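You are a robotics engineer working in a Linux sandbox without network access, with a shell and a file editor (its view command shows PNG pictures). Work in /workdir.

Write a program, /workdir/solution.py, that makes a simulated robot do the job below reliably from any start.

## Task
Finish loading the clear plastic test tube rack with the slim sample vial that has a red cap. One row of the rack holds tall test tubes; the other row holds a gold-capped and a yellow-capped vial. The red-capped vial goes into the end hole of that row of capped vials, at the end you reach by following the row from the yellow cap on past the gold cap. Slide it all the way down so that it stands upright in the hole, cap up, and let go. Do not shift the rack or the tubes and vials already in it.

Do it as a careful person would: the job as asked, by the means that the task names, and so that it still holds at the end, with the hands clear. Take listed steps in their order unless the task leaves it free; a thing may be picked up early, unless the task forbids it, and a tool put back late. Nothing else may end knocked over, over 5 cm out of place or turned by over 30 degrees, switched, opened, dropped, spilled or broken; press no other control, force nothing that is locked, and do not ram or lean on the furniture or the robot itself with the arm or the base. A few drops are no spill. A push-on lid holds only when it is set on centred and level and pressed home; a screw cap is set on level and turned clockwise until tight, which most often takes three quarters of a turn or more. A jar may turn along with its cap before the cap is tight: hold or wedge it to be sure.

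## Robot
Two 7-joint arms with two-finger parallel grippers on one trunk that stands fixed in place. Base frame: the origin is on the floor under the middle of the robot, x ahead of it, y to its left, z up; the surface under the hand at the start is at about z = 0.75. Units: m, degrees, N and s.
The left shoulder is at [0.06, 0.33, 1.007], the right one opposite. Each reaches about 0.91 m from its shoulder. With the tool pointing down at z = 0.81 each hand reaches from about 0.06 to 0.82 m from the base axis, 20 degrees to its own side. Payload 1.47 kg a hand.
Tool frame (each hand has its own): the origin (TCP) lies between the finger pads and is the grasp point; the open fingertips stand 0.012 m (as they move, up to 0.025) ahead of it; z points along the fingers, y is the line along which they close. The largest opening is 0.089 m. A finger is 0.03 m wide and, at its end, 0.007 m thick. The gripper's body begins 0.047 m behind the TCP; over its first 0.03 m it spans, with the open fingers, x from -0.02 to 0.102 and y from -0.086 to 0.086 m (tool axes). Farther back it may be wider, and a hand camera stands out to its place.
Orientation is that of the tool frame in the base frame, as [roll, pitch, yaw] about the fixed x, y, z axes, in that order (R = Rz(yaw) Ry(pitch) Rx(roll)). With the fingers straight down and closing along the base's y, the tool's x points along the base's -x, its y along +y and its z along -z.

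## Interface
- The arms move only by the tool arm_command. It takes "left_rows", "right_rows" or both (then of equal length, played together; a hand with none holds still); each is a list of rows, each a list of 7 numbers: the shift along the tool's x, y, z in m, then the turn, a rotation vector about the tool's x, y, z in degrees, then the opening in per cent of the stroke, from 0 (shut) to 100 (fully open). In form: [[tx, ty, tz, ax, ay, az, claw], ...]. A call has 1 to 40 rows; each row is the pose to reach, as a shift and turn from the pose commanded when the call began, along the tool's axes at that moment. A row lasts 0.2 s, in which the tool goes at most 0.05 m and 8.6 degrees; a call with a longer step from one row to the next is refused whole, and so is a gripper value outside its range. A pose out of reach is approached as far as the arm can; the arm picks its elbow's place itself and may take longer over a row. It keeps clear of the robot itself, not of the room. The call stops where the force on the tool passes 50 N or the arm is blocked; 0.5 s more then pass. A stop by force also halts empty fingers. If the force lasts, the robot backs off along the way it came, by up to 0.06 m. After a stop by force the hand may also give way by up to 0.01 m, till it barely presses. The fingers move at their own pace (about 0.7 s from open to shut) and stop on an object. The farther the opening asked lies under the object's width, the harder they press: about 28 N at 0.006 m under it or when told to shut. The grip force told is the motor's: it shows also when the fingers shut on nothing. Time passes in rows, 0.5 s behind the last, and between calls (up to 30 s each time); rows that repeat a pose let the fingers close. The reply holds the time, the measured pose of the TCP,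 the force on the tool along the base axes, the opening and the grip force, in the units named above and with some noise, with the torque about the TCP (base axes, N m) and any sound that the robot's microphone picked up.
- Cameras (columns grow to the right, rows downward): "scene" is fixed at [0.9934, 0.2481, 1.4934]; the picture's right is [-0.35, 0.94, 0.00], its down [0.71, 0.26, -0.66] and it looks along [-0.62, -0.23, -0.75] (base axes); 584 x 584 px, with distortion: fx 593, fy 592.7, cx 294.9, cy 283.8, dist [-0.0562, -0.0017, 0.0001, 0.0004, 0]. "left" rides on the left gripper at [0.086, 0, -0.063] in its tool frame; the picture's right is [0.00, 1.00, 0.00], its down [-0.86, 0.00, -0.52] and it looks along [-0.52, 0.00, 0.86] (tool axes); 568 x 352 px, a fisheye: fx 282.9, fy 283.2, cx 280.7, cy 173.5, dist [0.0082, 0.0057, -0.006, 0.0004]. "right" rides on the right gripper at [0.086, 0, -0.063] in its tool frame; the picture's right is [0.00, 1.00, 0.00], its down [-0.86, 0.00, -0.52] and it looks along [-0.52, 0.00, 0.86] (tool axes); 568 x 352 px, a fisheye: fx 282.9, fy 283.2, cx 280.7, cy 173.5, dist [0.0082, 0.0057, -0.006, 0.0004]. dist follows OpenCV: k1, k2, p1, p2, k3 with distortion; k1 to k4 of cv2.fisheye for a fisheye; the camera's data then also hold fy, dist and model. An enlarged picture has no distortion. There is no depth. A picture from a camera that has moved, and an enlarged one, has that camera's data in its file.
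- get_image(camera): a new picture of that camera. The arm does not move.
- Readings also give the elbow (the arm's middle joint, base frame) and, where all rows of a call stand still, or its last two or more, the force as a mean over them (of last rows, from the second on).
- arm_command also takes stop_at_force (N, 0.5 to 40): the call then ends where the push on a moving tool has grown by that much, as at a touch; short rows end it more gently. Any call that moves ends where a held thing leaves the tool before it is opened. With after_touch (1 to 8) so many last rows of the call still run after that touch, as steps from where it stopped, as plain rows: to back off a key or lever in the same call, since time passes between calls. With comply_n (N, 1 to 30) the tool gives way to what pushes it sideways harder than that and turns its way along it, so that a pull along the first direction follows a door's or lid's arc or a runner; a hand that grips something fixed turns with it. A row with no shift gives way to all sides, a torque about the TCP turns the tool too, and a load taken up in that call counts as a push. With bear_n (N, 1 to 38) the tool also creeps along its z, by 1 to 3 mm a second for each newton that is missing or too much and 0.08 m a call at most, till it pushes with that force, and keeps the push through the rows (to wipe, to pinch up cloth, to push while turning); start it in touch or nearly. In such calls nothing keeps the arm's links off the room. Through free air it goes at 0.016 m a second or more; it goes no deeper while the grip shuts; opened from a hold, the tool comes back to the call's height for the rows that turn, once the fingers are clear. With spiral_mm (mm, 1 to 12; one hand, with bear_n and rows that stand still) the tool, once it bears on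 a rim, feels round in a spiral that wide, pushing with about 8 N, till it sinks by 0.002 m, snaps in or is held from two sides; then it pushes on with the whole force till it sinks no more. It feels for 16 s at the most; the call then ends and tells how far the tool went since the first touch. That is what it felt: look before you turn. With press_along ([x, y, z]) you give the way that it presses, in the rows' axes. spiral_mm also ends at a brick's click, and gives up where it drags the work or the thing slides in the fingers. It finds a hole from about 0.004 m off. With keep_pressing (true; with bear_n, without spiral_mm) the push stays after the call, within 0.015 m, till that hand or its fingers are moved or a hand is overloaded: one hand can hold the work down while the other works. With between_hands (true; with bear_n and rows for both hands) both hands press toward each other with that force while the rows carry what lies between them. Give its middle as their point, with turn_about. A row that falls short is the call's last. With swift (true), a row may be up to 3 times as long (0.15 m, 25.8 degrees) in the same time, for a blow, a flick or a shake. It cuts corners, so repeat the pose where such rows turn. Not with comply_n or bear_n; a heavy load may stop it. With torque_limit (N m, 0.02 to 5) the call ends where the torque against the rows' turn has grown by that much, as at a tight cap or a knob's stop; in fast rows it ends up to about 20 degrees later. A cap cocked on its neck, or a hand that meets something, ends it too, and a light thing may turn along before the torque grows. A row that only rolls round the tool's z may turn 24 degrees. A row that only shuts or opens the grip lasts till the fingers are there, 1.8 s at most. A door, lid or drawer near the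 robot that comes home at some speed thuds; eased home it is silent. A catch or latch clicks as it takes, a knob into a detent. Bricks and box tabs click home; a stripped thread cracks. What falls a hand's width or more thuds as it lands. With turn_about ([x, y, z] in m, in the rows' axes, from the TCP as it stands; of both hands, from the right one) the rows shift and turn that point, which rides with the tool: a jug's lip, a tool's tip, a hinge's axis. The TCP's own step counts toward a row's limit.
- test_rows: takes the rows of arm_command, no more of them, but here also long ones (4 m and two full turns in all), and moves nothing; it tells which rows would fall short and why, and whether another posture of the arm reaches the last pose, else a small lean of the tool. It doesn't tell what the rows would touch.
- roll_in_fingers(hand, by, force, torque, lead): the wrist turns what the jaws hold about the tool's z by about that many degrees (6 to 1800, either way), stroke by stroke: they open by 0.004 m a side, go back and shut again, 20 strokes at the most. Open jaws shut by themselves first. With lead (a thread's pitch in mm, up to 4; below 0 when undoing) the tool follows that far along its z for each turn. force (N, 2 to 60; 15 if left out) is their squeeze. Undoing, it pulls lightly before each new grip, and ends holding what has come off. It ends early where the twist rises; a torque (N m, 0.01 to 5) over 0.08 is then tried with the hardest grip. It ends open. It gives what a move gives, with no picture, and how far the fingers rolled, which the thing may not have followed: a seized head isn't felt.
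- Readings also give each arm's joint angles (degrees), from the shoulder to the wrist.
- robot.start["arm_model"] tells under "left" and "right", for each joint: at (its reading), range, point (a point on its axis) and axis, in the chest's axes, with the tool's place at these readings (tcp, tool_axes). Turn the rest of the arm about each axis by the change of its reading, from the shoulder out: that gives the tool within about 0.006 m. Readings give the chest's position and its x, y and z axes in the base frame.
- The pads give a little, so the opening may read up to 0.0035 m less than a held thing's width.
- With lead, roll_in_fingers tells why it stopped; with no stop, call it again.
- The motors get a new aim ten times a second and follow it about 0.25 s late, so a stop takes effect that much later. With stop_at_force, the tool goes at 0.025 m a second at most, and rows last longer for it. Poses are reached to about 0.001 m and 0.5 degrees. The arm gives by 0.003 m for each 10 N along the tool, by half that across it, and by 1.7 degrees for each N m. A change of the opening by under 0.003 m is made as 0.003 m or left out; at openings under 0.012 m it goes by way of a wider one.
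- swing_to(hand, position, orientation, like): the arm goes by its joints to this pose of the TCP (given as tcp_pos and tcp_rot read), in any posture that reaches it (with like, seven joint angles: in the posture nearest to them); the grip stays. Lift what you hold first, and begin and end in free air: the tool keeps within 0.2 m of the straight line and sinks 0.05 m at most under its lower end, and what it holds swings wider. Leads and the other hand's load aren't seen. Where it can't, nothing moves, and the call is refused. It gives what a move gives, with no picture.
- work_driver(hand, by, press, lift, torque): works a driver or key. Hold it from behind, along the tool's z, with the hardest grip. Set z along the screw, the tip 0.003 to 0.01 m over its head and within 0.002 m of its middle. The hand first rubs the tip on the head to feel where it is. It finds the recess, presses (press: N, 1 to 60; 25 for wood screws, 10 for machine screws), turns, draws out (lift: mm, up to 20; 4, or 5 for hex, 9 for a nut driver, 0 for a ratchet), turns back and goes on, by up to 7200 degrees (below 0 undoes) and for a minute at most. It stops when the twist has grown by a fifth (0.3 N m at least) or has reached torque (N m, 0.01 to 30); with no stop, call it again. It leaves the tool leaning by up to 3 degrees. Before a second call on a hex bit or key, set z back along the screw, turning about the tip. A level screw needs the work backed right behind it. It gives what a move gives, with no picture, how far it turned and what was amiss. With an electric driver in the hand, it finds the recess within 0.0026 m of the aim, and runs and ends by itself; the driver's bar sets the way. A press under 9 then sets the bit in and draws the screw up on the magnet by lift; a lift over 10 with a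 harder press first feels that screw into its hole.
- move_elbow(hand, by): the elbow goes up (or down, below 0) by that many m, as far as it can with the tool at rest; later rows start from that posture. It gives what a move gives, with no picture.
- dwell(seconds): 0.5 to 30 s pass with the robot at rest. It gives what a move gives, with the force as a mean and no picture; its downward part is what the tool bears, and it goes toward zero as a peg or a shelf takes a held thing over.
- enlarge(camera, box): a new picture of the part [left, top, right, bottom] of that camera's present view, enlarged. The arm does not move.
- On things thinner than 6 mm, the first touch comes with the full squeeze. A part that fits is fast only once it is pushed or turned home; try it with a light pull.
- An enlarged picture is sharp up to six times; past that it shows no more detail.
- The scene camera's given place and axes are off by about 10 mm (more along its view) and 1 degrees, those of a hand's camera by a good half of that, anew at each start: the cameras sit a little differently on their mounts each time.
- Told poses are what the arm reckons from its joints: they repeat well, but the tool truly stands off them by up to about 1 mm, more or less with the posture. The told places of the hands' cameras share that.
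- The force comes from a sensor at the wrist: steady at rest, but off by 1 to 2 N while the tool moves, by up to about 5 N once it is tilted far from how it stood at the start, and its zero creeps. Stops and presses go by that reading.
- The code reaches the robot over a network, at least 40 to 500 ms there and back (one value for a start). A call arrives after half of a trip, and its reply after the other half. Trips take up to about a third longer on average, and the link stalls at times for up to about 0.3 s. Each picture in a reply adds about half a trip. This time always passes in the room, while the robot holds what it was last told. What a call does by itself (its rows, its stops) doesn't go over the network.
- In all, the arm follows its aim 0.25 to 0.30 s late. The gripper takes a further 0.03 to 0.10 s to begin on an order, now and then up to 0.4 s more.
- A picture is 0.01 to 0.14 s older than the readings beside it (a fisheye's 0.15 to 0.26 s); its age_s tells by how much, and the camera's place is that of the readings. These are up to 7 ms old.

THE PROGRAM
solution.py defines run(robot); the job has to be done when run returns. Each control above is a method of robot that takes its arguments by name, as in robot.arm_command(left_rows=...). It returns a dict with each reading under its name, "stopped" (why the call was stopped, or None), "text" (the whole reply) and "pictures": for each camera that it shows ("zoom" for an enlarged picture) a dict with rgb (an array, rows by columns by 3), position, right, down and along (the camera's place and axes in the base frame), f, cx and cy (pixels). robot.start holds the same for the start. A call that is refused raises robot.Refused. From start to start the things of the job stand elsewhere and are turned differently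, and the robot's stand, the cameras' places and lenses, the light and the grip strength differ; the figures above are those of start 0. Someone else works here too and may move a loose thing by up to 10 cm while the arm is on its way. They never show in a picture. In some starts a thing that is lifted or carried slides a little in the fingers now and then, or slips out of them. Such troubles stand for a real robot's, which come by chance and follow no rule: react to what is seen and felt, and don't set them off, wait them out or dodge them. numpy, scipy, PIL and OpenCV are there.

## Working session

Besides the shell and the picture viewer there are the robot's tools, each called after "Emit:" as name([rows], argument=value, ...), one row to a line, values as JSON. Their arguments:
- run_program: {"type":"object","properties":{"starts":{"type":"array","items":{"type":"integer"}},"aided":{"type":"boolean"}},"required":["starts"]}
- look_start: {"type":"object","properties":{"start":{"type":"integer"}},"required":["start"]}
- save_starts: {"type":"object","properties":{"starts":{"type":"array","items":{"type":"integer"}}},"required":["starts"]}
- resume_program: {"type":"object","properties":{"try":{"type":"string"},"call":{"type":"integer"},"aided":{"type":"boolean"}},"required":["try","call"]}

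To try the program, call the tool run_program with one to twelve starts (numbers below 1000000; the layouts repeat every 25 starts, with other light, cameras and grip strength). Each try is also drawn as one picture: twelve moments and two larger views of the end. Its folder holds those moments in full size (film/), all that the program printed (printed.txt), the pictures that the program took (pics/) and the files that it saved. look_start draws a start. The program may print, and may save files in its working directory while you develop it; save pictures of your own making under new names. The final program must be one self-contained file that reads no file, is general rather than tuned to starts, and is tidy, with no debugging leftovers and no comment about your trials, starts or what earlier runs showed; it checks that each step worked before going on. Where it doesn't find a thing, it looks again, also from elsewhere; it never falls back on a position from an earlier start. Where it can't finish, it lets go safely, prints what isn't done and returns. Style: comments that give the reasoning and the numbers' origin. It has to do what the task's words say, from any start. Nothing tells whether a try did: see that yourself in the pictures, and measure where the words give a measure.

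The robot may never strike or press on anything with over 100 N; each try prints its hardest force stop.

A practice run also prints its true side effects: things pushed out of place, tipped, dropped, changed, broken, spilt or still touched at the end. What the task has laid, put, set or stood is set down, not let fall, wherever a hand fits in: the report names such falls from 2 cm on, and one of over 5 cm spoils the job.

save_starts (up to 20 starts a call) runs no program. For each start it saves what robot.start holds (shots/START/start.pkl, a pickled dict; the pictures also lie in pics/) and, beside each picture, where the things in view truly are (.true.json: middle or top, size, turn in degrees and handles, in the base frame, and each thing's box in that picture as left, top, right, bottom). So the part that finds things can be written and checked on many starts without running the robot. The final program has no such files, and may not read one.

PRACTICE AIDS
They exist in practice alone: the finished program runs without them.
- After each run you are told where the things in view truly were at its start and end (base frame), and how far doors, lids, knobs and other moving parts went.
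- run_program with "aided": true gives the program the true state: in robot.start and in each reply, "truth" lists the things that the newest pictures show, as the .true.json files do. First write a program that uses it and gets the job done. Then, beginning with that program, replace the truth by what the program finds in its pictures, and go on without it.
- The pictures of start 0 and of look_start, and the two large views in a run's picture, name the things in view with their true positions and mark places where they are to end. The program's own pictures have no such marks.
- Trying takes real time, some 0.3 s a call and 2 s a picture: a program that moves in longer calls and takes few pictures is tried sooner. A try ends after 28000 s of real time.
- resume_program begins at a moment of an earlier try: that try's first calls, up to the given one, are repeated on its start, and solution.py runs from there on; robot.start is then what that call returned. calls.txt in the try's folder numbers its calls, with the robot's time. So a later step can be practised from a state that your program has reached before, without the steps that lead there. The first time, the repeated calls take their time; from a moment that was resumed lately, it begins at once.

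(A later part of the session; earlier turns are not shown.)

Emit:
run_program(starts=[302000,313001,324002,335007,346010,357014,368016,379018,390019,401020,412021,423023])

```text
start 302000: the program ran to its end; ended at 65 s after 43 calls; force stops 0; side effects: none; picture: runs/023_start302000/film.png
truly, at the start (base frame, m): red-capped sample vial middle [0.569, -0.051, 0.789], turned -73.0 degrees; front left rack hole top [0.774, 0.04, 0.757], turned 86.0 degrees; square sample cap middle [0.569, -0.051, 0.831], turned -73.0 degrees; toner cap middle [0.751, -0.264, 0.918], turned 178.0 degrees; test tube middle [0.75, 0.117, 0.832], turned 90.0 degrees; test tube middle [0.748, 0.092, 0.832], turned 90.0 degrees; test tube middle [0.752, 0.142, 0.832], turned 90.0 degrees; test tube middle [0.746, 0.067, 0.832], turned 90.0 degrees; test tube middle [0.753, 0.167, 0.832], turned 90.0 degrees; square sample cap middle [0.781, 0.14, 0.842], turned 86.0 degrees; wide sample cap middle [0.777, 0.09, 0.82], turned 90.0 degrees; toner bottle middle [0.751, -0.264, 0.835], turned 178.0 degrees; test tube rack middle [0.763, 0.104, 0.786], turned 86.0 degrees; flacon cap middle [0.729, -0.179, 0.764], turned 93.0 degrees; yellow-capped sample vial middle [0.781, 0.14, 0.798], turned 86.0 degrees; gold-capped sample vial middle [0.777, 0.09, 0.787], turned 90.0 degrees
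truly, at the end (base frame, m): red-capped sample vial middle [0.774, 0.04, 0.796], turned -45.0 degrees; front left rack hole top [0.774, 0.04, 0.757], turned 86.0 degrees; square sample cap middle [0.774, 0.04, 0.838], turned -45.0 degrees; test tube middle [0.746, 0.067, 0.832], turned 90.0 degrees; dropper cap middle [0.797, 0.0, 0.806], turned 125.0 degrees; test tube middle [0.748, 0.092, 0.832], turned 90.0 degrees; dropper cap middle [0.816, 0.035, 0.804], turned 120.0 degrees; wide sample cap middle [0.777, 0.09, 0.82], turned 90.0 degrees; test tube middle [0.75, 0.117, 0.832], turned 90.0 degrees; square sample cap middle [0.781, 0.14, 0.842], turned 86.0 degrees; test tube middle [0.752, 0.142, 0.832], turned 90.0 degrees; test tube middle [0.753, 0.167, 0.832], turned 90.0 degrees; dropper bottle middle [0.797, 0.0, 0.785], turned 125.0 degrees; gold-capped sample vial middle [0.777, 0.09, 0.787], turned 90.0 degrees; dropper bottle middle [0.816, 0.035, 0.783], turned 120.0 degrees; test tube rack middle [0.763, 0.104, 0.786], turned 86.0 degrees
Done: the red-capped vial stands in the end hole, and the rack is where it was.

start 313001: the program ran to its end; ended at 66 s after 42 calls; force stops 0; side effects: none; picture: runs/023_start313001/film.png
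truly, at the start (base frame, m): red-capped sample vial middle [0.372, -0.048, 0.789], turned -155.0 degrees; front left rack hole top [0.724, 0.04, 0.757], turned 86.0 degrees; square sample cap middle [0.372, -0.048, 0.831], turned -155.0 degrees; toner cap middle [0.701, -0.264, 0.918], turned 178.0 degrees; toner bottle middle [0.701, -0.264, 0.835], turned 178.0 degrees; flacon cap middle [0.679, -0.179, 0.764], turned 93.0 degrees; test tube middle [0.702, 0.142, 0.832], turned 90.0 degrees; test tube middle [0.7, 0.117, 0.832], turned 90.0 degrees; test tube middle [0.703, 0.167, 0.832], turned 90.0 degrees; flacon cap middle [0.683, -0.071, 0.764], turned 84.0 degrees; test tube middle [0.698, 0.092, 0.832], turned 90.0 degrees
truly, at the end (base frame, m): red-capped sample vial middle [0.723, 0.041, 0.796], turned -45.0 degrees; front left rack hole top [0.724, 0.04, 0.757], turned 86.0 degrees; square sample cap middle [0.723, 0.041, 0.838], turned -45.0 degrees; test tube middle [0.696, 0.067, 0.832], turned 90.0 degrees; dropper cap middle [0.747, 0.0, 0.806], turned 125.0 degrees; test tube middle [0.698, 0.092, 0.832], turned 90.0 degrees; dropper cap middle [0.766, 0.035, 0.804], turned 120.0 degrees; wide sample cap middle [0.727, 0.09, 0.82], turned 90.0 degrees; test tube middle [0.7, 0.117, 0.832], turned 90.0 degrees; square sample cap middle [0.731, 0.14, 0.842], turned 86.0 degrees; test tube middle [0.702, 0.142, 0.832], turned 90.0 degrees; test tube middle [0.703, 0.167, 0.832], turned 90.0 degrees; dropper bottle middle [0.747, 0.0, 0.785], turned 125.0 degrees; gold-capped sample vial middle [0.727, 0.09, 0.787], turned 90.0 degrees; dropper bottle middle [0.766, 0.035, 0.783], turned 120.0 degrees; test tube rack middle [0.713, 0.104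, 0.786], turned 86.0 degrees
Done: the red-capped vial stands in the end hole, and the rack is where it was.

start 324002: the program ran to its end; ended at 61 s after 42 calls; force stops 0; side effects: none; picture: runs/023_start324002/film.png
truly, at the start (base frame, m): red-capped sample vial middle [0.381, -0.04, 0.789], turned 136.0 degrees; front left rack hole top [0.724, 0.04, 0.757], turned 86.0 degrees; square sample cap middle [0.381, -0.04, 0.831], turned 136.0 degrees; toner cap middle [0.701, -0.264, 0.918], turned 178.0 degrees; test tube middle [0.702, 0.142, 0.832], turned 90.0 degrees; test tube middle [0.703, 0.167, 0.832], turned 90.0 degrees; test tube middle [0.7, 0.117, 0.832], turned 90.0 degrees; test tube middle [0.698, 0.092, 0.832], turned 90.0 degrees; test tube middle [0.696, 0.067, 0.832], turned 90.0 degrees; square sample cap middle [0.731, 0.14, 0.842], turned 86.0 degrees; wide sample cap middle [0.727, 0.09, 0.82], turned 90.0 degrees; toner bottle middle [0.701, -0.264, 0.835], turned 178.0 degrees; test tube rack middle [0.713, 0.104, 0.786], turned 86.0 degrees; yellow-capped sample vial middle [0.731, 0.14, 0.798], turned 86.0 degrees; flacon cap middle [0.679, -0.179, 0.764], turned 93.0 degrees; gold-capped sample vial middle [0.727, 0.09, 0.787], turned 90.0 degrees
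truly, at the end (base frame, m): red-capped sample vial middle [0.724, 0.041, 0.796], turned -135.0 degrees; front left rack hole top [0.724, 0.04, 0.757], turned 86.0 degrees; square sample cap middle [0.724, 0.041, 0.838], turned -135.0 degrees; test tube middle [0.696, 0.067, 0.832], turned 90.0 degrees; dropper cap middle [0.747, 0.0, 0.806], turned 125.0 degrees; test tube middle [0.698, 0.092, 0.832], turned 90.0 degrees; dropper cap middle [0.766, 0.035, 0.804], turned 120.0 degrees; wide sample cap middle [0.727, 0.09, 0.82], turned 90.0 degrees; test tube middle [0.7, 0.117, 0.832], turned 90.0 degrees; square sample cap middle [0.731, 0.14, 0.842], turned 86.0 degrees; test tube middle [0.702, 0.142, 0.832], turned 90.0 degrees; test tube middle [0.703, 0.167, 0.832], turned 90.0 degrees; dropper bottle middle [0.747, 0.0, 0.785], turned 125.0 degrees; gold-capped sample vial middle [0.727, 0.09, 0.787], turned 90.0 degrees; dropper bottle middle [0.766, 0.035, 0.783], turned 120.0 degrees; test tube rack middle [0.713, 0.104, 0.786], turned 86.0 degrees
Done: the red-capped vial stands in the end hole, and the rack is where it was.

start 335007: the program ran to its end; ended at 60 s after 43 calls; force stops 0; side effects: none; picture: runs/023_start335007/film.png
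truly, at the start (base frame, m): red-capped sample vial middle [0.529, -0.05, 0.789], turned 0.0 degrees; front left rack hole top [0.774, 0.04, 0.757], turned 86.0 degrees; square sample cap middle [0.529, -0.05, 0.831], turned 0.0 degrees; toner cap middle [0.751, -0.264, 0.918], turned 178.0 degrees; toner bottle middle [0.751, -0.264, 0.835], turned 178.0 degrees; flacon cap middle [0.729, -0.179, 0.764], turned 93.0 degrees; sample cap middle [0.783, -0.239, 0.815], turned 90.0 degrees; flacon cap middle [0.733, -0.071, 0.764], turned 84.0 degrees; sample cap middle [0.792, -0.261, 0.814], turned 90.0 degrees
truly, at the end (base frame, m): red-capped sample vial middle [0.773, 0.04, 0.796], turned 45.0 degrees; front left rack hole top [0.774, 0.04, 0.757], turned 86.0 degrees; square sample cap middle [0.773, 0.04, 0.838], turned 45.0 degrees; test tube middle [0.746, 0.067, 0.832], turned 90.0 degrees; dropper cap middle [0.797, 0.0, 0.806], turned 125.0 degrees; test tube middle [0.748, 0.092, 0.832], turned 90.0 degrees; dropper cap middle [0.816, 0.035, 0.804], turned 120.0 degrees; wide sample cap middle [0.777, 0.09, 0.82], turned 90.0 degrees; test tube middle [0.75, 0.117, 0.832], turned 90.0 degrees; square sample cap middle [0.781, 0.14, 0.842], turned 86.0 degrees; test tube middle [0.752, 0.142, 0.832], turned 90.0 degrees; test tube middle [0.753, 0.167, 0.832], turned 90.0 degrees; dropper bottle middle [0.797, 0.0, 0.785], turned 125.0 degrees; gold-capped sample vial middle [0.777, 0.09, 0.787], turned 90.0 degrees; dropper bottle middle [0.816, 0.035, 0.783], turned 120.0 degrees; test tube rack middle [0.763, 0.104, 0.786], turned 86.0 degrees
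Done: the red-capped vial stands in the end hole, and the rack is where it was.

start 346010: the program ran to its end; ended at 60 s after 42 calls; force stops 0; side effects: none; picture: runs/023_start346010/film.png
truly, at the start (base frame, m): red-capped sample vial middle [0.532, -0.03, 0.789], turned -36.0 degrees; front left rack hole top [0.724, 0.04, 0.757], turned 86.0 degrees; square sample cap middle [0.532, -0.03, 0.831], turned -36.0 degrees; toner cap middle [0.701, -0.264, 0.918], turned 178.0 degrees; test tube middle [0.702, 0.142, 0.832], turned 90.0 degrees; test tube middle [0.703, 0.167, 0.832], turned 90.0 degrees; test tube middle [0.7, 0.117, 0.832], turned 90.0 degrees; test tube middle [0.698, 0.092, 0.832], turned 90.0 degrees; test tube middle [0.696, 0.067, 0.832], turned 90.0 degrees; square sample cap middle [0.731, 0.14, 0.842], turned 86.0 degrees; toner bottle middle [0.701, -0.264, 0.835], turned 178.0 degrees; flacon cap middle [0.679, -0.179, 0.764], turned 93.0 degrees; wide sample cap middle [0.727, 0.09, 0.82], turned 90.0 degrees; sample cap middle [0.733, -0.239, 0.815], turned 90.0 degrees; test tube rack middle [0.713, 0.104, 0.786], turned 86.0 degrees; yellow-capped sample vial middle [0.731, 0.14, 0.798], turned 86.0 degrees
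truly, at the end (base frame, m): red-capped sample vial middle [0.724, 0.04, 0.796], turned 45.0 degrees; front left rack hole top [0.724, 0.04, 0.757], turned 86.0 degrees; square sample cap middle [0.724, 0.04, 0.838], turned 45.0 degrees; test tube middle [0.696, 0.067, 0.832], turned 90.0 degrees; dropper cap middle [0.747, 0.0, 0.806], turned 125.0 degrees; test tube middle [0.698, 0.092, 0.832], turned 90.0 degrees; dropper cap middle [0.766, 0.035, 0.804], turned 120.0 degrees; wide sample cap middle [0.727, 0.09, 0.82], turned 90.0 degrees; test tube middle [0.7, 0.117, 0.832], turned 90.0 degrees; square sample cap middle [0.731, 0.14, 0.842], turned 86.0 degrees; test tube middle [0.702, 0.142, 0.832], turned 90.0 degrees; test tube middle [0.703, 0.167, 0.832], turned 90.0 degrees; dropper bottle middle [0.747, 0.0, 0.785], turned 125.0 degrees; gold-capped sample vial middle [0.727, 0.09, 0.787], turned 90.0 degrees; dropper bottle middle [0.766, 0.035, 0.783], turned 120.0 degrees; test tube rack middle [0.713, 0.104, 0.786], turned 86.0 degrees
Done: the red-capped vial stands in the end hole, and the rack is where it was.

start 357014: the program ran to its end; ended at 65 s after 42 calls; force stops 0; side effects: none; picture: runs/023_start357014/film.png
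truly, at the start (base frame, m): red-capped sample vial middle [0.388, -0.066, 0.789], turned -154.0 degrees; front left rack hole top [0.774, -0.01, 0.757], turned 86.0 degrees; square sample cap middle [0.388, -0.066, 0.831], turned -154.0 degrees
truly, at the end (base frame, m): red-capped sample vial middle [0.773, -0.008, 0.796], turned -45.0 degrees; front left rack hole top [0.774, -0.01, 0.757], turned 86.0 degrees; square sample cap middle [0.773, -0.008, 0.838], turned -45.0 degrees; test tube middle [0.746, 0.017, 0.832], turned 90.0 degrees; dropper cap middle [0.797, -0.05, 0.806], turned 125.0 degrees; test tube middle [0.748, 0.042, 0.832], turned 90.0 degrees; dropper cap middle [0.816, -0.015, 0.804], turned 120.0 degrees; wide sample cap middle [0.777, 0.04, 0.82], turned 90.0 degrees; test tube middle [0.75, 0.067, 0.832], turned 90.0 degrees; square sample cap middle [0.781, 0.09, 0.842], turned 86.0 degrees; test tube middle [0.752, 0.092, 0.832], turned 90.0 degrees; test tube middle [0.753, 0.117, 0.832], turned 90.0 degrees; dropper bottle middle [0.797, -0.05, 0.785], turned 125.0 degrees; gold-capped sample vial middle [0.777, 0.04, 0.787], turned 90.0 degrees; dropper bottle middle [0.816, -0.015, 0.783], turned 120.0 degrees; test tube rack middle [0.763, 0.054, 0.786], turned 86.0 degrees
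Done: the red-capped vial stands in the end hole, and the rack is where it was.

start 368016: the program ran to its end; ended at 56 s after 42 calls; force stops 0; side effects: none; picture: runs/023_start368016/film.png
truly, at the start (base frame, m): red-capped sample vial middle [0.474, -0.047, 0.789], turned 165.0 degrees; front left rack hole top [0.774, 0.04, 0.757], turned 86.0 degrees; square sample cap middle [0.474, -0.047, 0.831], turned 165.0 degrees; toner cap middle [0.751, -0.264, 0.918], turned 178.0 degrees; test tube middle [0.75, 0.117, 0.832], turned 90.0 degrees; test tube middle [0.752, 0.142, 0.832], turned 90.0 degrees; test tube middle [0.748, 0.092, 0.832], turned 90.0 degrees; test tube middle [0.753, 0.167, 0.832], turned 90.0 degrees; test tube middle [0.746, 0.067, 0.832], turned 90.0 degrees; square sample cap middle [0.781, 0.14, 0.842], turned 86.0 degrees; wide sample cap middle [0.777, 0.09, 0.82], turned 90.0 degrees; toner bottle middle [0.751, -0.264, 0.835], turned 178.0 degrees; test tube rack middle [0.763, 0.104, 0.786], turned 86.0 degrees; flacon cap middle [0.729, -0.179, 0.764], turned 93.0 degrees; yellow-capped sample vial middle [0.781, 0.14, 0.798], turned 86.0 degrees; gold-capped sample vial middle [0.777, 0.09, 0.787], turned 90.0 degrees
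truly, at the end (base frame, m): red-capped sample vial middle [0.772, 0.042, 0.796], turned -135.0 degrees; front left rack hole top [0.774, 0.04, 0.757], turned 86.0 degrees; square sample cap middle [0.772, 0.042, 0.838], turned -135.0 degrees; test tube middle [0.746, 0.067, 0.832], turned 90.0 degrees; dropper cap middle [0.797, 0.0, 0.806], turned 125.0 degrees; test tube middle [0.748, 0.092, 0.832], turned 90.0 degrees; dropper cap middle [0.816, 0.035, 0.804], turned 120.0 degrees; wide sample cap middle [0.777, 0.09, 0.82], turned 90.0 degrees; test tube middle [0.75, 0.117, 0.832], turned 90.0 degrees; square sample cap middle [0.781, 0.14, 0.842], turned 86.0 degrees; test tube middle [0.752, 0.142, 0.832], turned 90.0 degrees; test tube middle [0.753, 0.167, 0.832], turned 90.0 degrees; dropper bottle middle [0.797, 0.0, 0.785], turned 125.0 degrees; gold-capped sample vial middle [0.777, 0.09, 0.787], turned 90.0 degrees; dropper bottle middle [0.816, 0.035, 0.783], turned 120.0 degrees; test tube rack middle [0.763, 0.104, 0.786], turned 86.0 degrees
Done: the red-capped vial stands in the end hole, and the rack is where it was.

start 379018: the program ran to its end; ended at 68 s after 42 calls; force stops 0; side effects: none; picture: runs/023_start379018/film.png
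truly, at the start (base frame, m): red-capped sample vial middle [0.413, -0.104, 0.789], turned 133.0 degrees; front left rack hole top [0.724, -0.01, 0.757], turned 86.0 degrees; square sample cap middle [0.413, -0.104, 0.831], turned 133.0 degrees; toner cap middle [0.701, -0.314, 0.918], turned 178.0 degrees; toner bottle middle [0.701, -0.314, 0.835], turned 178.0 degrees; sample cap middle [0.733, -0.289, 0.815], turned 90.0 degrees; flacon cap middle [0.679, -0.229, 0.764], turned 93.0 degrees; sample cap middle [0.742, -0.311, 0.814], turned 90.0 degrees; wide sample cap middle [0.758, -0.31, 0.813], turned 90.0 degrees; white-capped sample tube middle [0.733, -0.289, 0.781], turned 90.0 degrees; flacon cap middle [0.683, -0.121, 0.764], turned 84.0 degrees; lettered box lid middle [0.572, -0.554, 0.778], turned 91.0 degrees; yellow-capped sample tube middle [0.742, -0.311, 0.781], turned 90.0 degrees; test tube middle [0.702, 0.092, 0.832], turned 90.0 degrees; test tube middle [0.7, 0.067, 0.832], turned 90.0 degrees; test tube middle [0.703, 0.117, 0.832], turned 90.0 degrees
truly, at the end (base frame, m): red-capped sample vial middle [0.723, -0.01, 0.796], turned -135.0 degrees; front left rack hole top [0.724, -0.01, 0.757], turned 86.0 degrees; square sample cap middle [0.723, -0.01, 0.838], turned -135.0 degrees; test tube middle [0.696, 0.017, 0.832], turned 90.0 degrees; dropper cap middle [0.747, -0.05, 0.806], turned 125.0 degrees; test tube middle [0.698, 0.042, 0.832], turned 90.0 degrees; dropper cap middle [0.766, -0.015, 0.804], turned 120.0 degrees; wide sample cap middle [0.727, 0.04, 0.82], turned 90.0 degrees; test tube middle [0.7, 0.067, 0.832], turned 90.0 degrees; square sample cap middle [0.731, 0.09, 0.842], turned 86.0 degrees; test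 tube middle [0.702, 0.092, 0.832], turned 90.0 degrees; test tube middle [0.703, 0.117, 0.832], turned 90.0 degrees; dropper bottle middle [0.747, -0.05, 0.785], turned 125.0 degrees; gold-capped sample vial middle [0.727, 0.04, 0.787], turned 90.0 degrees; dropper bottle middle [0.766, -0.015, 0.783], turned 120.0 degrees; test tube rack middle [0.713, 0.054, 0.786], turned 86.0 degrees
Done: the red-capped vial stands in the end hole, and the rack is where it was.

start 390019: the program ran to its end; ended at 58 s after 42 calls; force stops 0; side effects: none; picture: runs/023_start390019/film.png
truly, at the start (base frame, m): red-capped sample vial middle [0.417, -0.047, 0.789], turned -136.0 degrees; front left rack hole top [0.774, 0.04, 0.757], turned 86.0 degrees; square sample cap middle [0.417, -0.047, 0.831], turned -136.0 degrees; toner cap middle [0.751, -0.264, 0.918], turned 178.0 degrees; test tube middle [0.753, 0.167, 0.832], turned 90.0 degrees; test tube middle [0.752, 0.142, 0.832], turned 90.0 degrees; test tube middle [0.75, 0.117, 0.832], turned 90.0 degrees; test tube middle [0.748, 0.092, 0.832], turned 90.0 degrees; test tube middle [0.746, 0.067, 0.832], turned 90.0 degrees; toner bottle middle [0.751, -0.264, 0.835], turned 178.0 degrees; large storage basket middle [0.626, 0.482, 0.83], turned 89.0 degrees; square sample cap middle [0.781, 0.14, 0.842], turned 86.0 degrees; white wiping cloth middle [0.625, 0.42, 0.754], its own corners [[0.688, 0.364, 0.754], [0.67, 0.492, 0.754], [0.561, 0.477, 0.754], [0.579, 0.348, 0.755]], 100% lying open; flacon cap middle [0.729, -0.179, 0.764], turned 93.0 degrees
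truly, at the end (base frame, m): red-capped sample vial middle [0.774, 0.041, 0.796], turned -45.0 degrees; front left rack hole top [0.774, 0.04, 0.757], turned 86.0 degrees; square sample cap middle [0.774, 0.041, 0.838], turned -45.0 degrees; test tube middle [0.746, 0.067, 0.832], turned 90.0 degrees; dropper cap middle [0.797, 0.0, 0.806], turned 125.0 degrees; test tube middle [0.748, 0.092, 0.832], turned 90.0 degrees; wide sample cap middle [0.777, 0.09, 0.82], turned 90.0 degrees; dropper cap middle [0.816, 0.035, 0.804], turned 120.0 degrees; test tube middle [0.75, 0.117, 0.832], turned 90.0 degrees; square sample cap middle [0.781, 0.14, 0.842], turned 86.0 degrees; test tube middle [0.752, 0.142, 0.832], turned 90.0 degrees; test tube middle [0.753, 0.167, 0.832], turned 90.0 degrees; dropper bottle middle [0.797, 0.0, 0.785], turned 125.0 degrees; gold-capped sample vial middle [0.777, 0.09, 0.787], turned 90.0 degrees; test tube rack middle [0.763, 0.104, 0.786], turned 86.0 degrees; dropper bottle middle [0.816, 0.035, 0.783], turned 120.0 degrees
Done: the red-capped vial stands in the end hole, and the rack is where it was.

start 401020: the program ran to its end; ended at 65 s after 42 calls; force stops 0; side effects: none; picture: runs/023_start401020/film.png
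truly, at the start (base frame, m): red-capped sample vial middle [0.412, -0.016, 0.789], turned 4.0 degrees; front left rack hole top [0.774, 0.04, 0.757], turned 86.0 degrees; square sample cap middle [0.412, -0.016, 0.831], turned 4.0 degrees; toner cap middle [0.751, -0.264, 0.918], turned 178.0 degrees; toner bottle middle [0.751, -0.264, 0.835], turned 178.0 degrees; flacon cap middle [0.729, -0.179, 0.764], turned 93.0 degrees; test tube middle [0.753, 0.167, 0.832], turned 90.0 degrees; test tube middle [0.752, 0.142, 0.832], turned 90.0 degrees; test tube middle [0.75, 0.117, 0.832], turned 90.0 degrees; flacon cap middle [0.733, -0.071, 0.764], turned 84.0 degrees; large storage basket middle [0.626, 0.482, 0.83], turned 89.0 degrees; test tube middle [0.748, 0.092, 0.832], turned 90.0 degrees; sample cap middle [0.783, -0.239, 0.815], turned 90.0 degrees; square sample cap middle [0.781, 0.14, 0.842], turned 86.0 degrees; test tube middle [0.746, 0.067, 0.832], turned 90.0 degrees; white wiping cloth middle [0.625, 0.42, 0.754], its own corners [[0.688, 0.364, 0.754], [0.67, 0.492, 0.754], [0.561, 0.477, 0.754], [0.579, 0.348, 0.755]], 100% lying open
truly, at the end (base frame, m): red-capped sample vial middle [0.773, 0.041, 0.796], turned 45.0 degrees; front left rack hole top [0.774, 0.04, 0.757], turned 86.0 degrees; square sample cap middle [0.773, 0.041, 0.838], turned 45.0 degrees; test tube middle [0.746, 0.067, 0.832], turned 90.0 degrees; dropper cap middle [0.797, 0.0, 0.806], turned 125.0 degrees; test tube middle [0.748, 0.092, 0.832], turned 90.0 degrees; dropper cap middle [0.816, 0.035, 0.804], turned 120.0 degrees; wide sample cap middle [0.777, 0.09, 0.82], turned 90.0 degrees; test tube middle [0.75, 0.117, 0.832], turned 90.0 degrees;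 square sample cap middle [0.781, 0.14, 0.842], turned 86.0 degrees; test tube middle [0.752, 0.142, 0.832], turned 90.0 degrees; test tube middle [0.753, 0.167, 0.832], turned 90.0 degrees; dropper bottle middle [0.797, 0.0, 0.785], turned 125.0 degrees; gold-capped sample vial middle [0.777, 0.09, 0.787], turned 90.0 degrees; dropper bottle middle [0.816, 0.035, 0.783], turned 120.0 degrees; test tube rack middle [0.763, 0.104, 0.786], turned 86.0 degrees
Done: the red-capped vial stands in the end hole, and the rack is where it was.

start 412021: the program ran to its end; ended at 63 s after 42 calls; force stops 0; side effects: none; picture: runs/023_start412021/film.png
truly, at the start (base frame, m): red-capped sample vial middle [0.526, 0.013, 0.789], turned -91.0 degrees; front left rack hole top [0.724, 0.04, 0.757], turned 86.0 degrees; square sample cap middle [0.526, 0.013, 0.831], turned -91.0 degrees; test tube middle [0.703, 0.167, 0.832], turned 90.0 degrees; test tube middle [0.702, 0.142, 0.832], turned 90.0 degrees; large storage basket middle [0.576, 0.482, 0.83], turned 89.0 degrees; test tube middle [0.7, 0.117, 0.832], turned 90.0 degrees; white wiping cloth middle [0.575, 0.42, 0.754], its own corners [[0.638, 0.364, 0.754], [0.62, 0.492, 0.754], [0.511, 0.477, 0.754], [0.529, 0.348, 0.755]], 100% lying open; square sample cap middle [0.731, 0.14, 0.842], turned 86.0 degrees; test tube middle [0.698, 0.092, 0.832], turned 90.0 degrees; sample cap middle [0.55, 0.52, 0.818], turned 90.0 degrees; test tube middle [0.696, 0.067, 0.832], turned 90.0 degrees; slim glass vial middle [0.73, 0.346, 0.819], turned 88.0 degrees; slim glass vial middle [0.731, 0.365, 0.819], turned 88.0 degrees; wide sample cap middle [0.727, 0.09, 0.82], turned 90.0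 degrees; yellow-capped sample vial middle [0.731, 0.14, 0.798], turned 86.0 degrees
truly, at the end (base frame, m): red-capped sample vial middle [0.723, 0.04, 0.796], turned -45.0 degrees; front left rack hole top [0.724, 0.04, 0.757], turned 86.0 degrees; square sample cap middle [0.723, 0.04, 0.838], turned -45.0 degrees; test tube middle [0.696, 0.067, 0.832], turned 90.0 degrees; dropper cap middle [0.747, 0.0, 0.806], turned 125.0 degrees; test tube middle [0.698, 0.092, 0.832], turned 90.0 degrees; dropper cap middle [0.766, 0.035, 0.804], turned 120.0 degrees; wide sample cap middle [0.727, 0.09, 0.82], turned 90.0 degrees; test tube middle [0.7, 0.117, 0.832], turned 90.0 degrees; square sample cap middle [0.731, 0.14, 0.842], turned 86.0 degrees; test tube middle [0.702, 0.142, 0.832], turned 90.0 degrees; test tube middle [0.703, 0.167, 0.832], turned 90.0 degrees; dropper bottle middle [0.747, 0.0, 0.785], turned 125.0 degrees; gold-capped sample vial middle [0.727, 0.09, 0.787], turned 90.0 degrees; dropper bottle middle [0.766, 0.035, 0.783], turned 120.0 degrees; test tube rack middle [0.713, 0.104, 0.786], turned 86.0 degrees
Done: the red-capped vial stands in the end hole, and the rack is where it was.

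start 423023: the program ran to its end; ended at 67 s after 42 calls; force stops 0; side effects: none; picture: runs/023_start423023/film.png
truly, at the start (base frame, m): red-capped sample vial middle [0.322, 0.0, 0.789], turned -90.0 degrees; front left rack hole top [0.724, 0.09, 0.757], turned 86.0 degrees; square sample cap middle [0.322, 0.0, 0.831], turned -90.0 degrees; toner cap middle [0.701, -0.214, 0.918], turned 178.0 degrees; toner bottle middle [0.701, -0.214, 0.835], turned 178.0 degrees; flacon cap middle [0.679, -0.129, 0.764], turned 93.0 degrees; test tube middle [0.703, 0.217, 0.832], turned 90.0 degrees; sample cap middle [0.733, -0.189, 0.815], turned 90.0 degrees; test tube middle [0.702, 0.192, 0.832], turned 90.0 degrees; test tube middle [0.7, 0.167, 0.832], turned 90.0 degrees; test tube middle [0.698, 0.142, 0.832], turned 90.0 degrees; sample cap middle [0.742, -0.211, 0.814], turned 90.0 degrees; test tube middle [0.696, 0.117, 0.832], turned 90.0 degrees; lettered box lid middle [0.572, -0.454, 0.778], turned 91.0 degrees; square sample cap middle [0.731, 0.19, 0.842], turned 86.0 degrees; wide sample cap middle [0.758, -0.21, 0.813], turned 90.0 degrees
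truly, at the end (base frame, m): red-capped sample vial middle [0.723, 0.091, 0.796], turned -45.0 degrees; front left rack hole top [0.724, 0.09, 0.757], turned 86.0 degrees; square sample cap middle [0.723, 0.091, 0.838], turned -45.0 degrees; test tube middle [0.696, 0.117, 0.832], turned 90.0 degrees; dropper cap middle [0.746, 0.05, 0.806], turned 125.0 degrees; test tube middle [0.698, 0.142, 0.832], turned 90.0 degrees; dropper cap middle [0.766, 0.085, 0.804], turned 120.0 degrees; wide sample cap middle [0.727, 0.14, 0.82], turned 90.0 degrees; test tube middle [0.7, 0.167, 0.832], turned 90.0 degrees; square sample cap middle [0.731, 0.19, 0.842], turned 86.0 degrees; test tube middle [0.702, 0.192, 0.832], turned 90.0 degrees; test tube middle [0.703, 0.217, 0.832], turned 90.0 degrees; dropper bottle middle [0.746, 0.05, 0.785], turned 125.0 degrees; gold-capped sample vial middle [0.727, 0.14, 0.787], turned 90.0 degrees; dropper bottle middle [0.766, 0.085, 0.783], turned 120.0 degrees; test tube rack middle [0.713, 0.154, 0.786], turned 86.0 degrees
Done: the red-capped vial stands in the end hole, and the rack is where it was.
```

```bash
cd /workdir && cmp final.py solution.py && md5sum solution.py && wc -l solution.py && python -m py_compile solution.py && grep -nE "open\(|pickle|truth|np\.load|imread|imwrite|\.save" solution.py; ls runs | tail -15
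```

```text
ec0dea7f9865d42b60270aaa467f80ec  solution.py
1010 solution.py
022_start151017
022_start161022
022_start41004
023_start302000
023_start313001
023_start324002
023_start335007
023_start346010
023_start357014
023_start368016
023_start379018
023_start390019
023_start401020
023_start412021
023_start423023
```

View /workdir/runs/023_start368016/film.png

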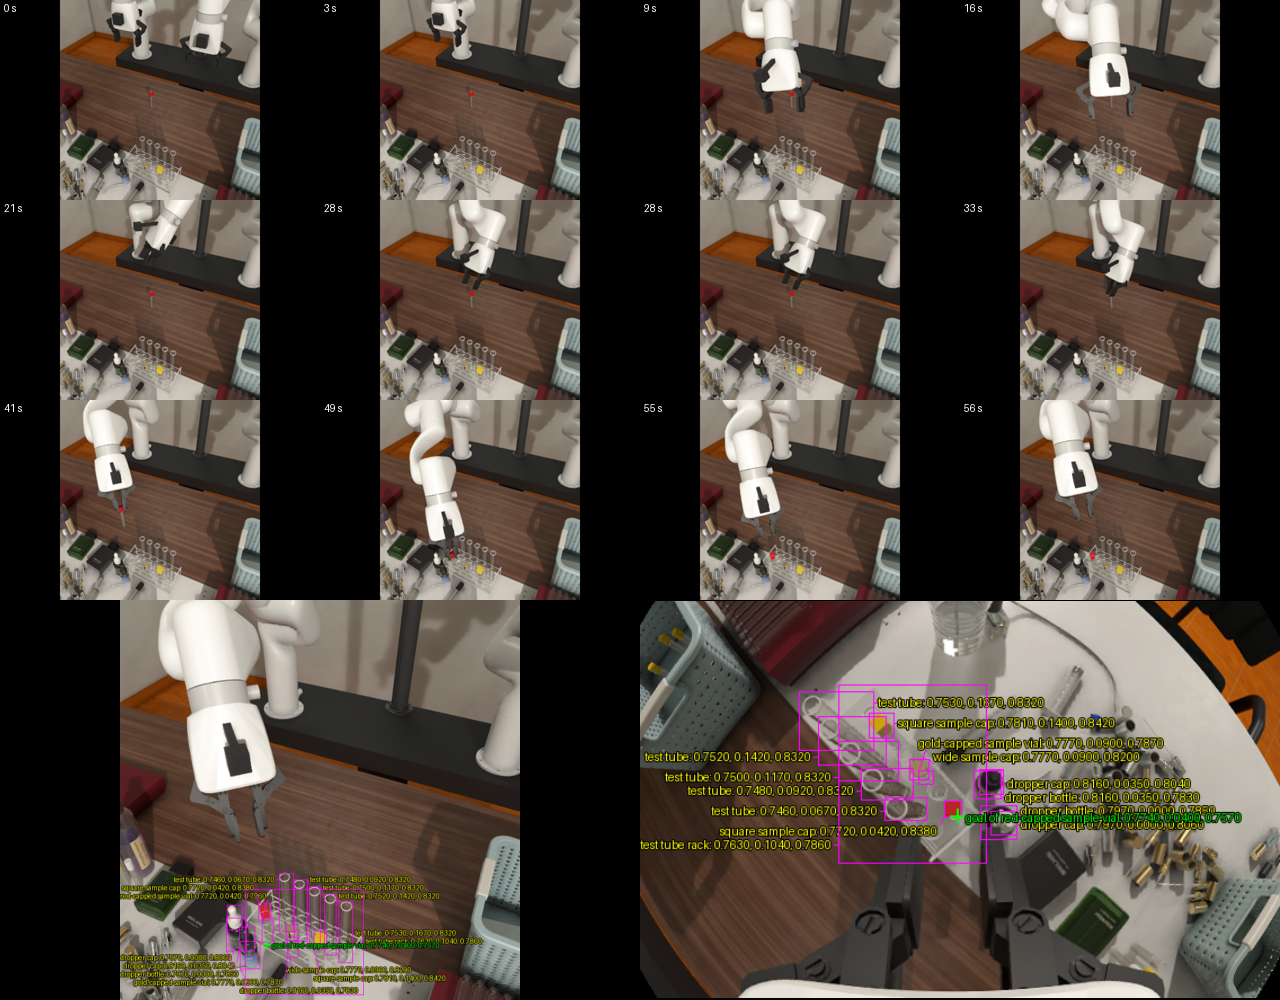

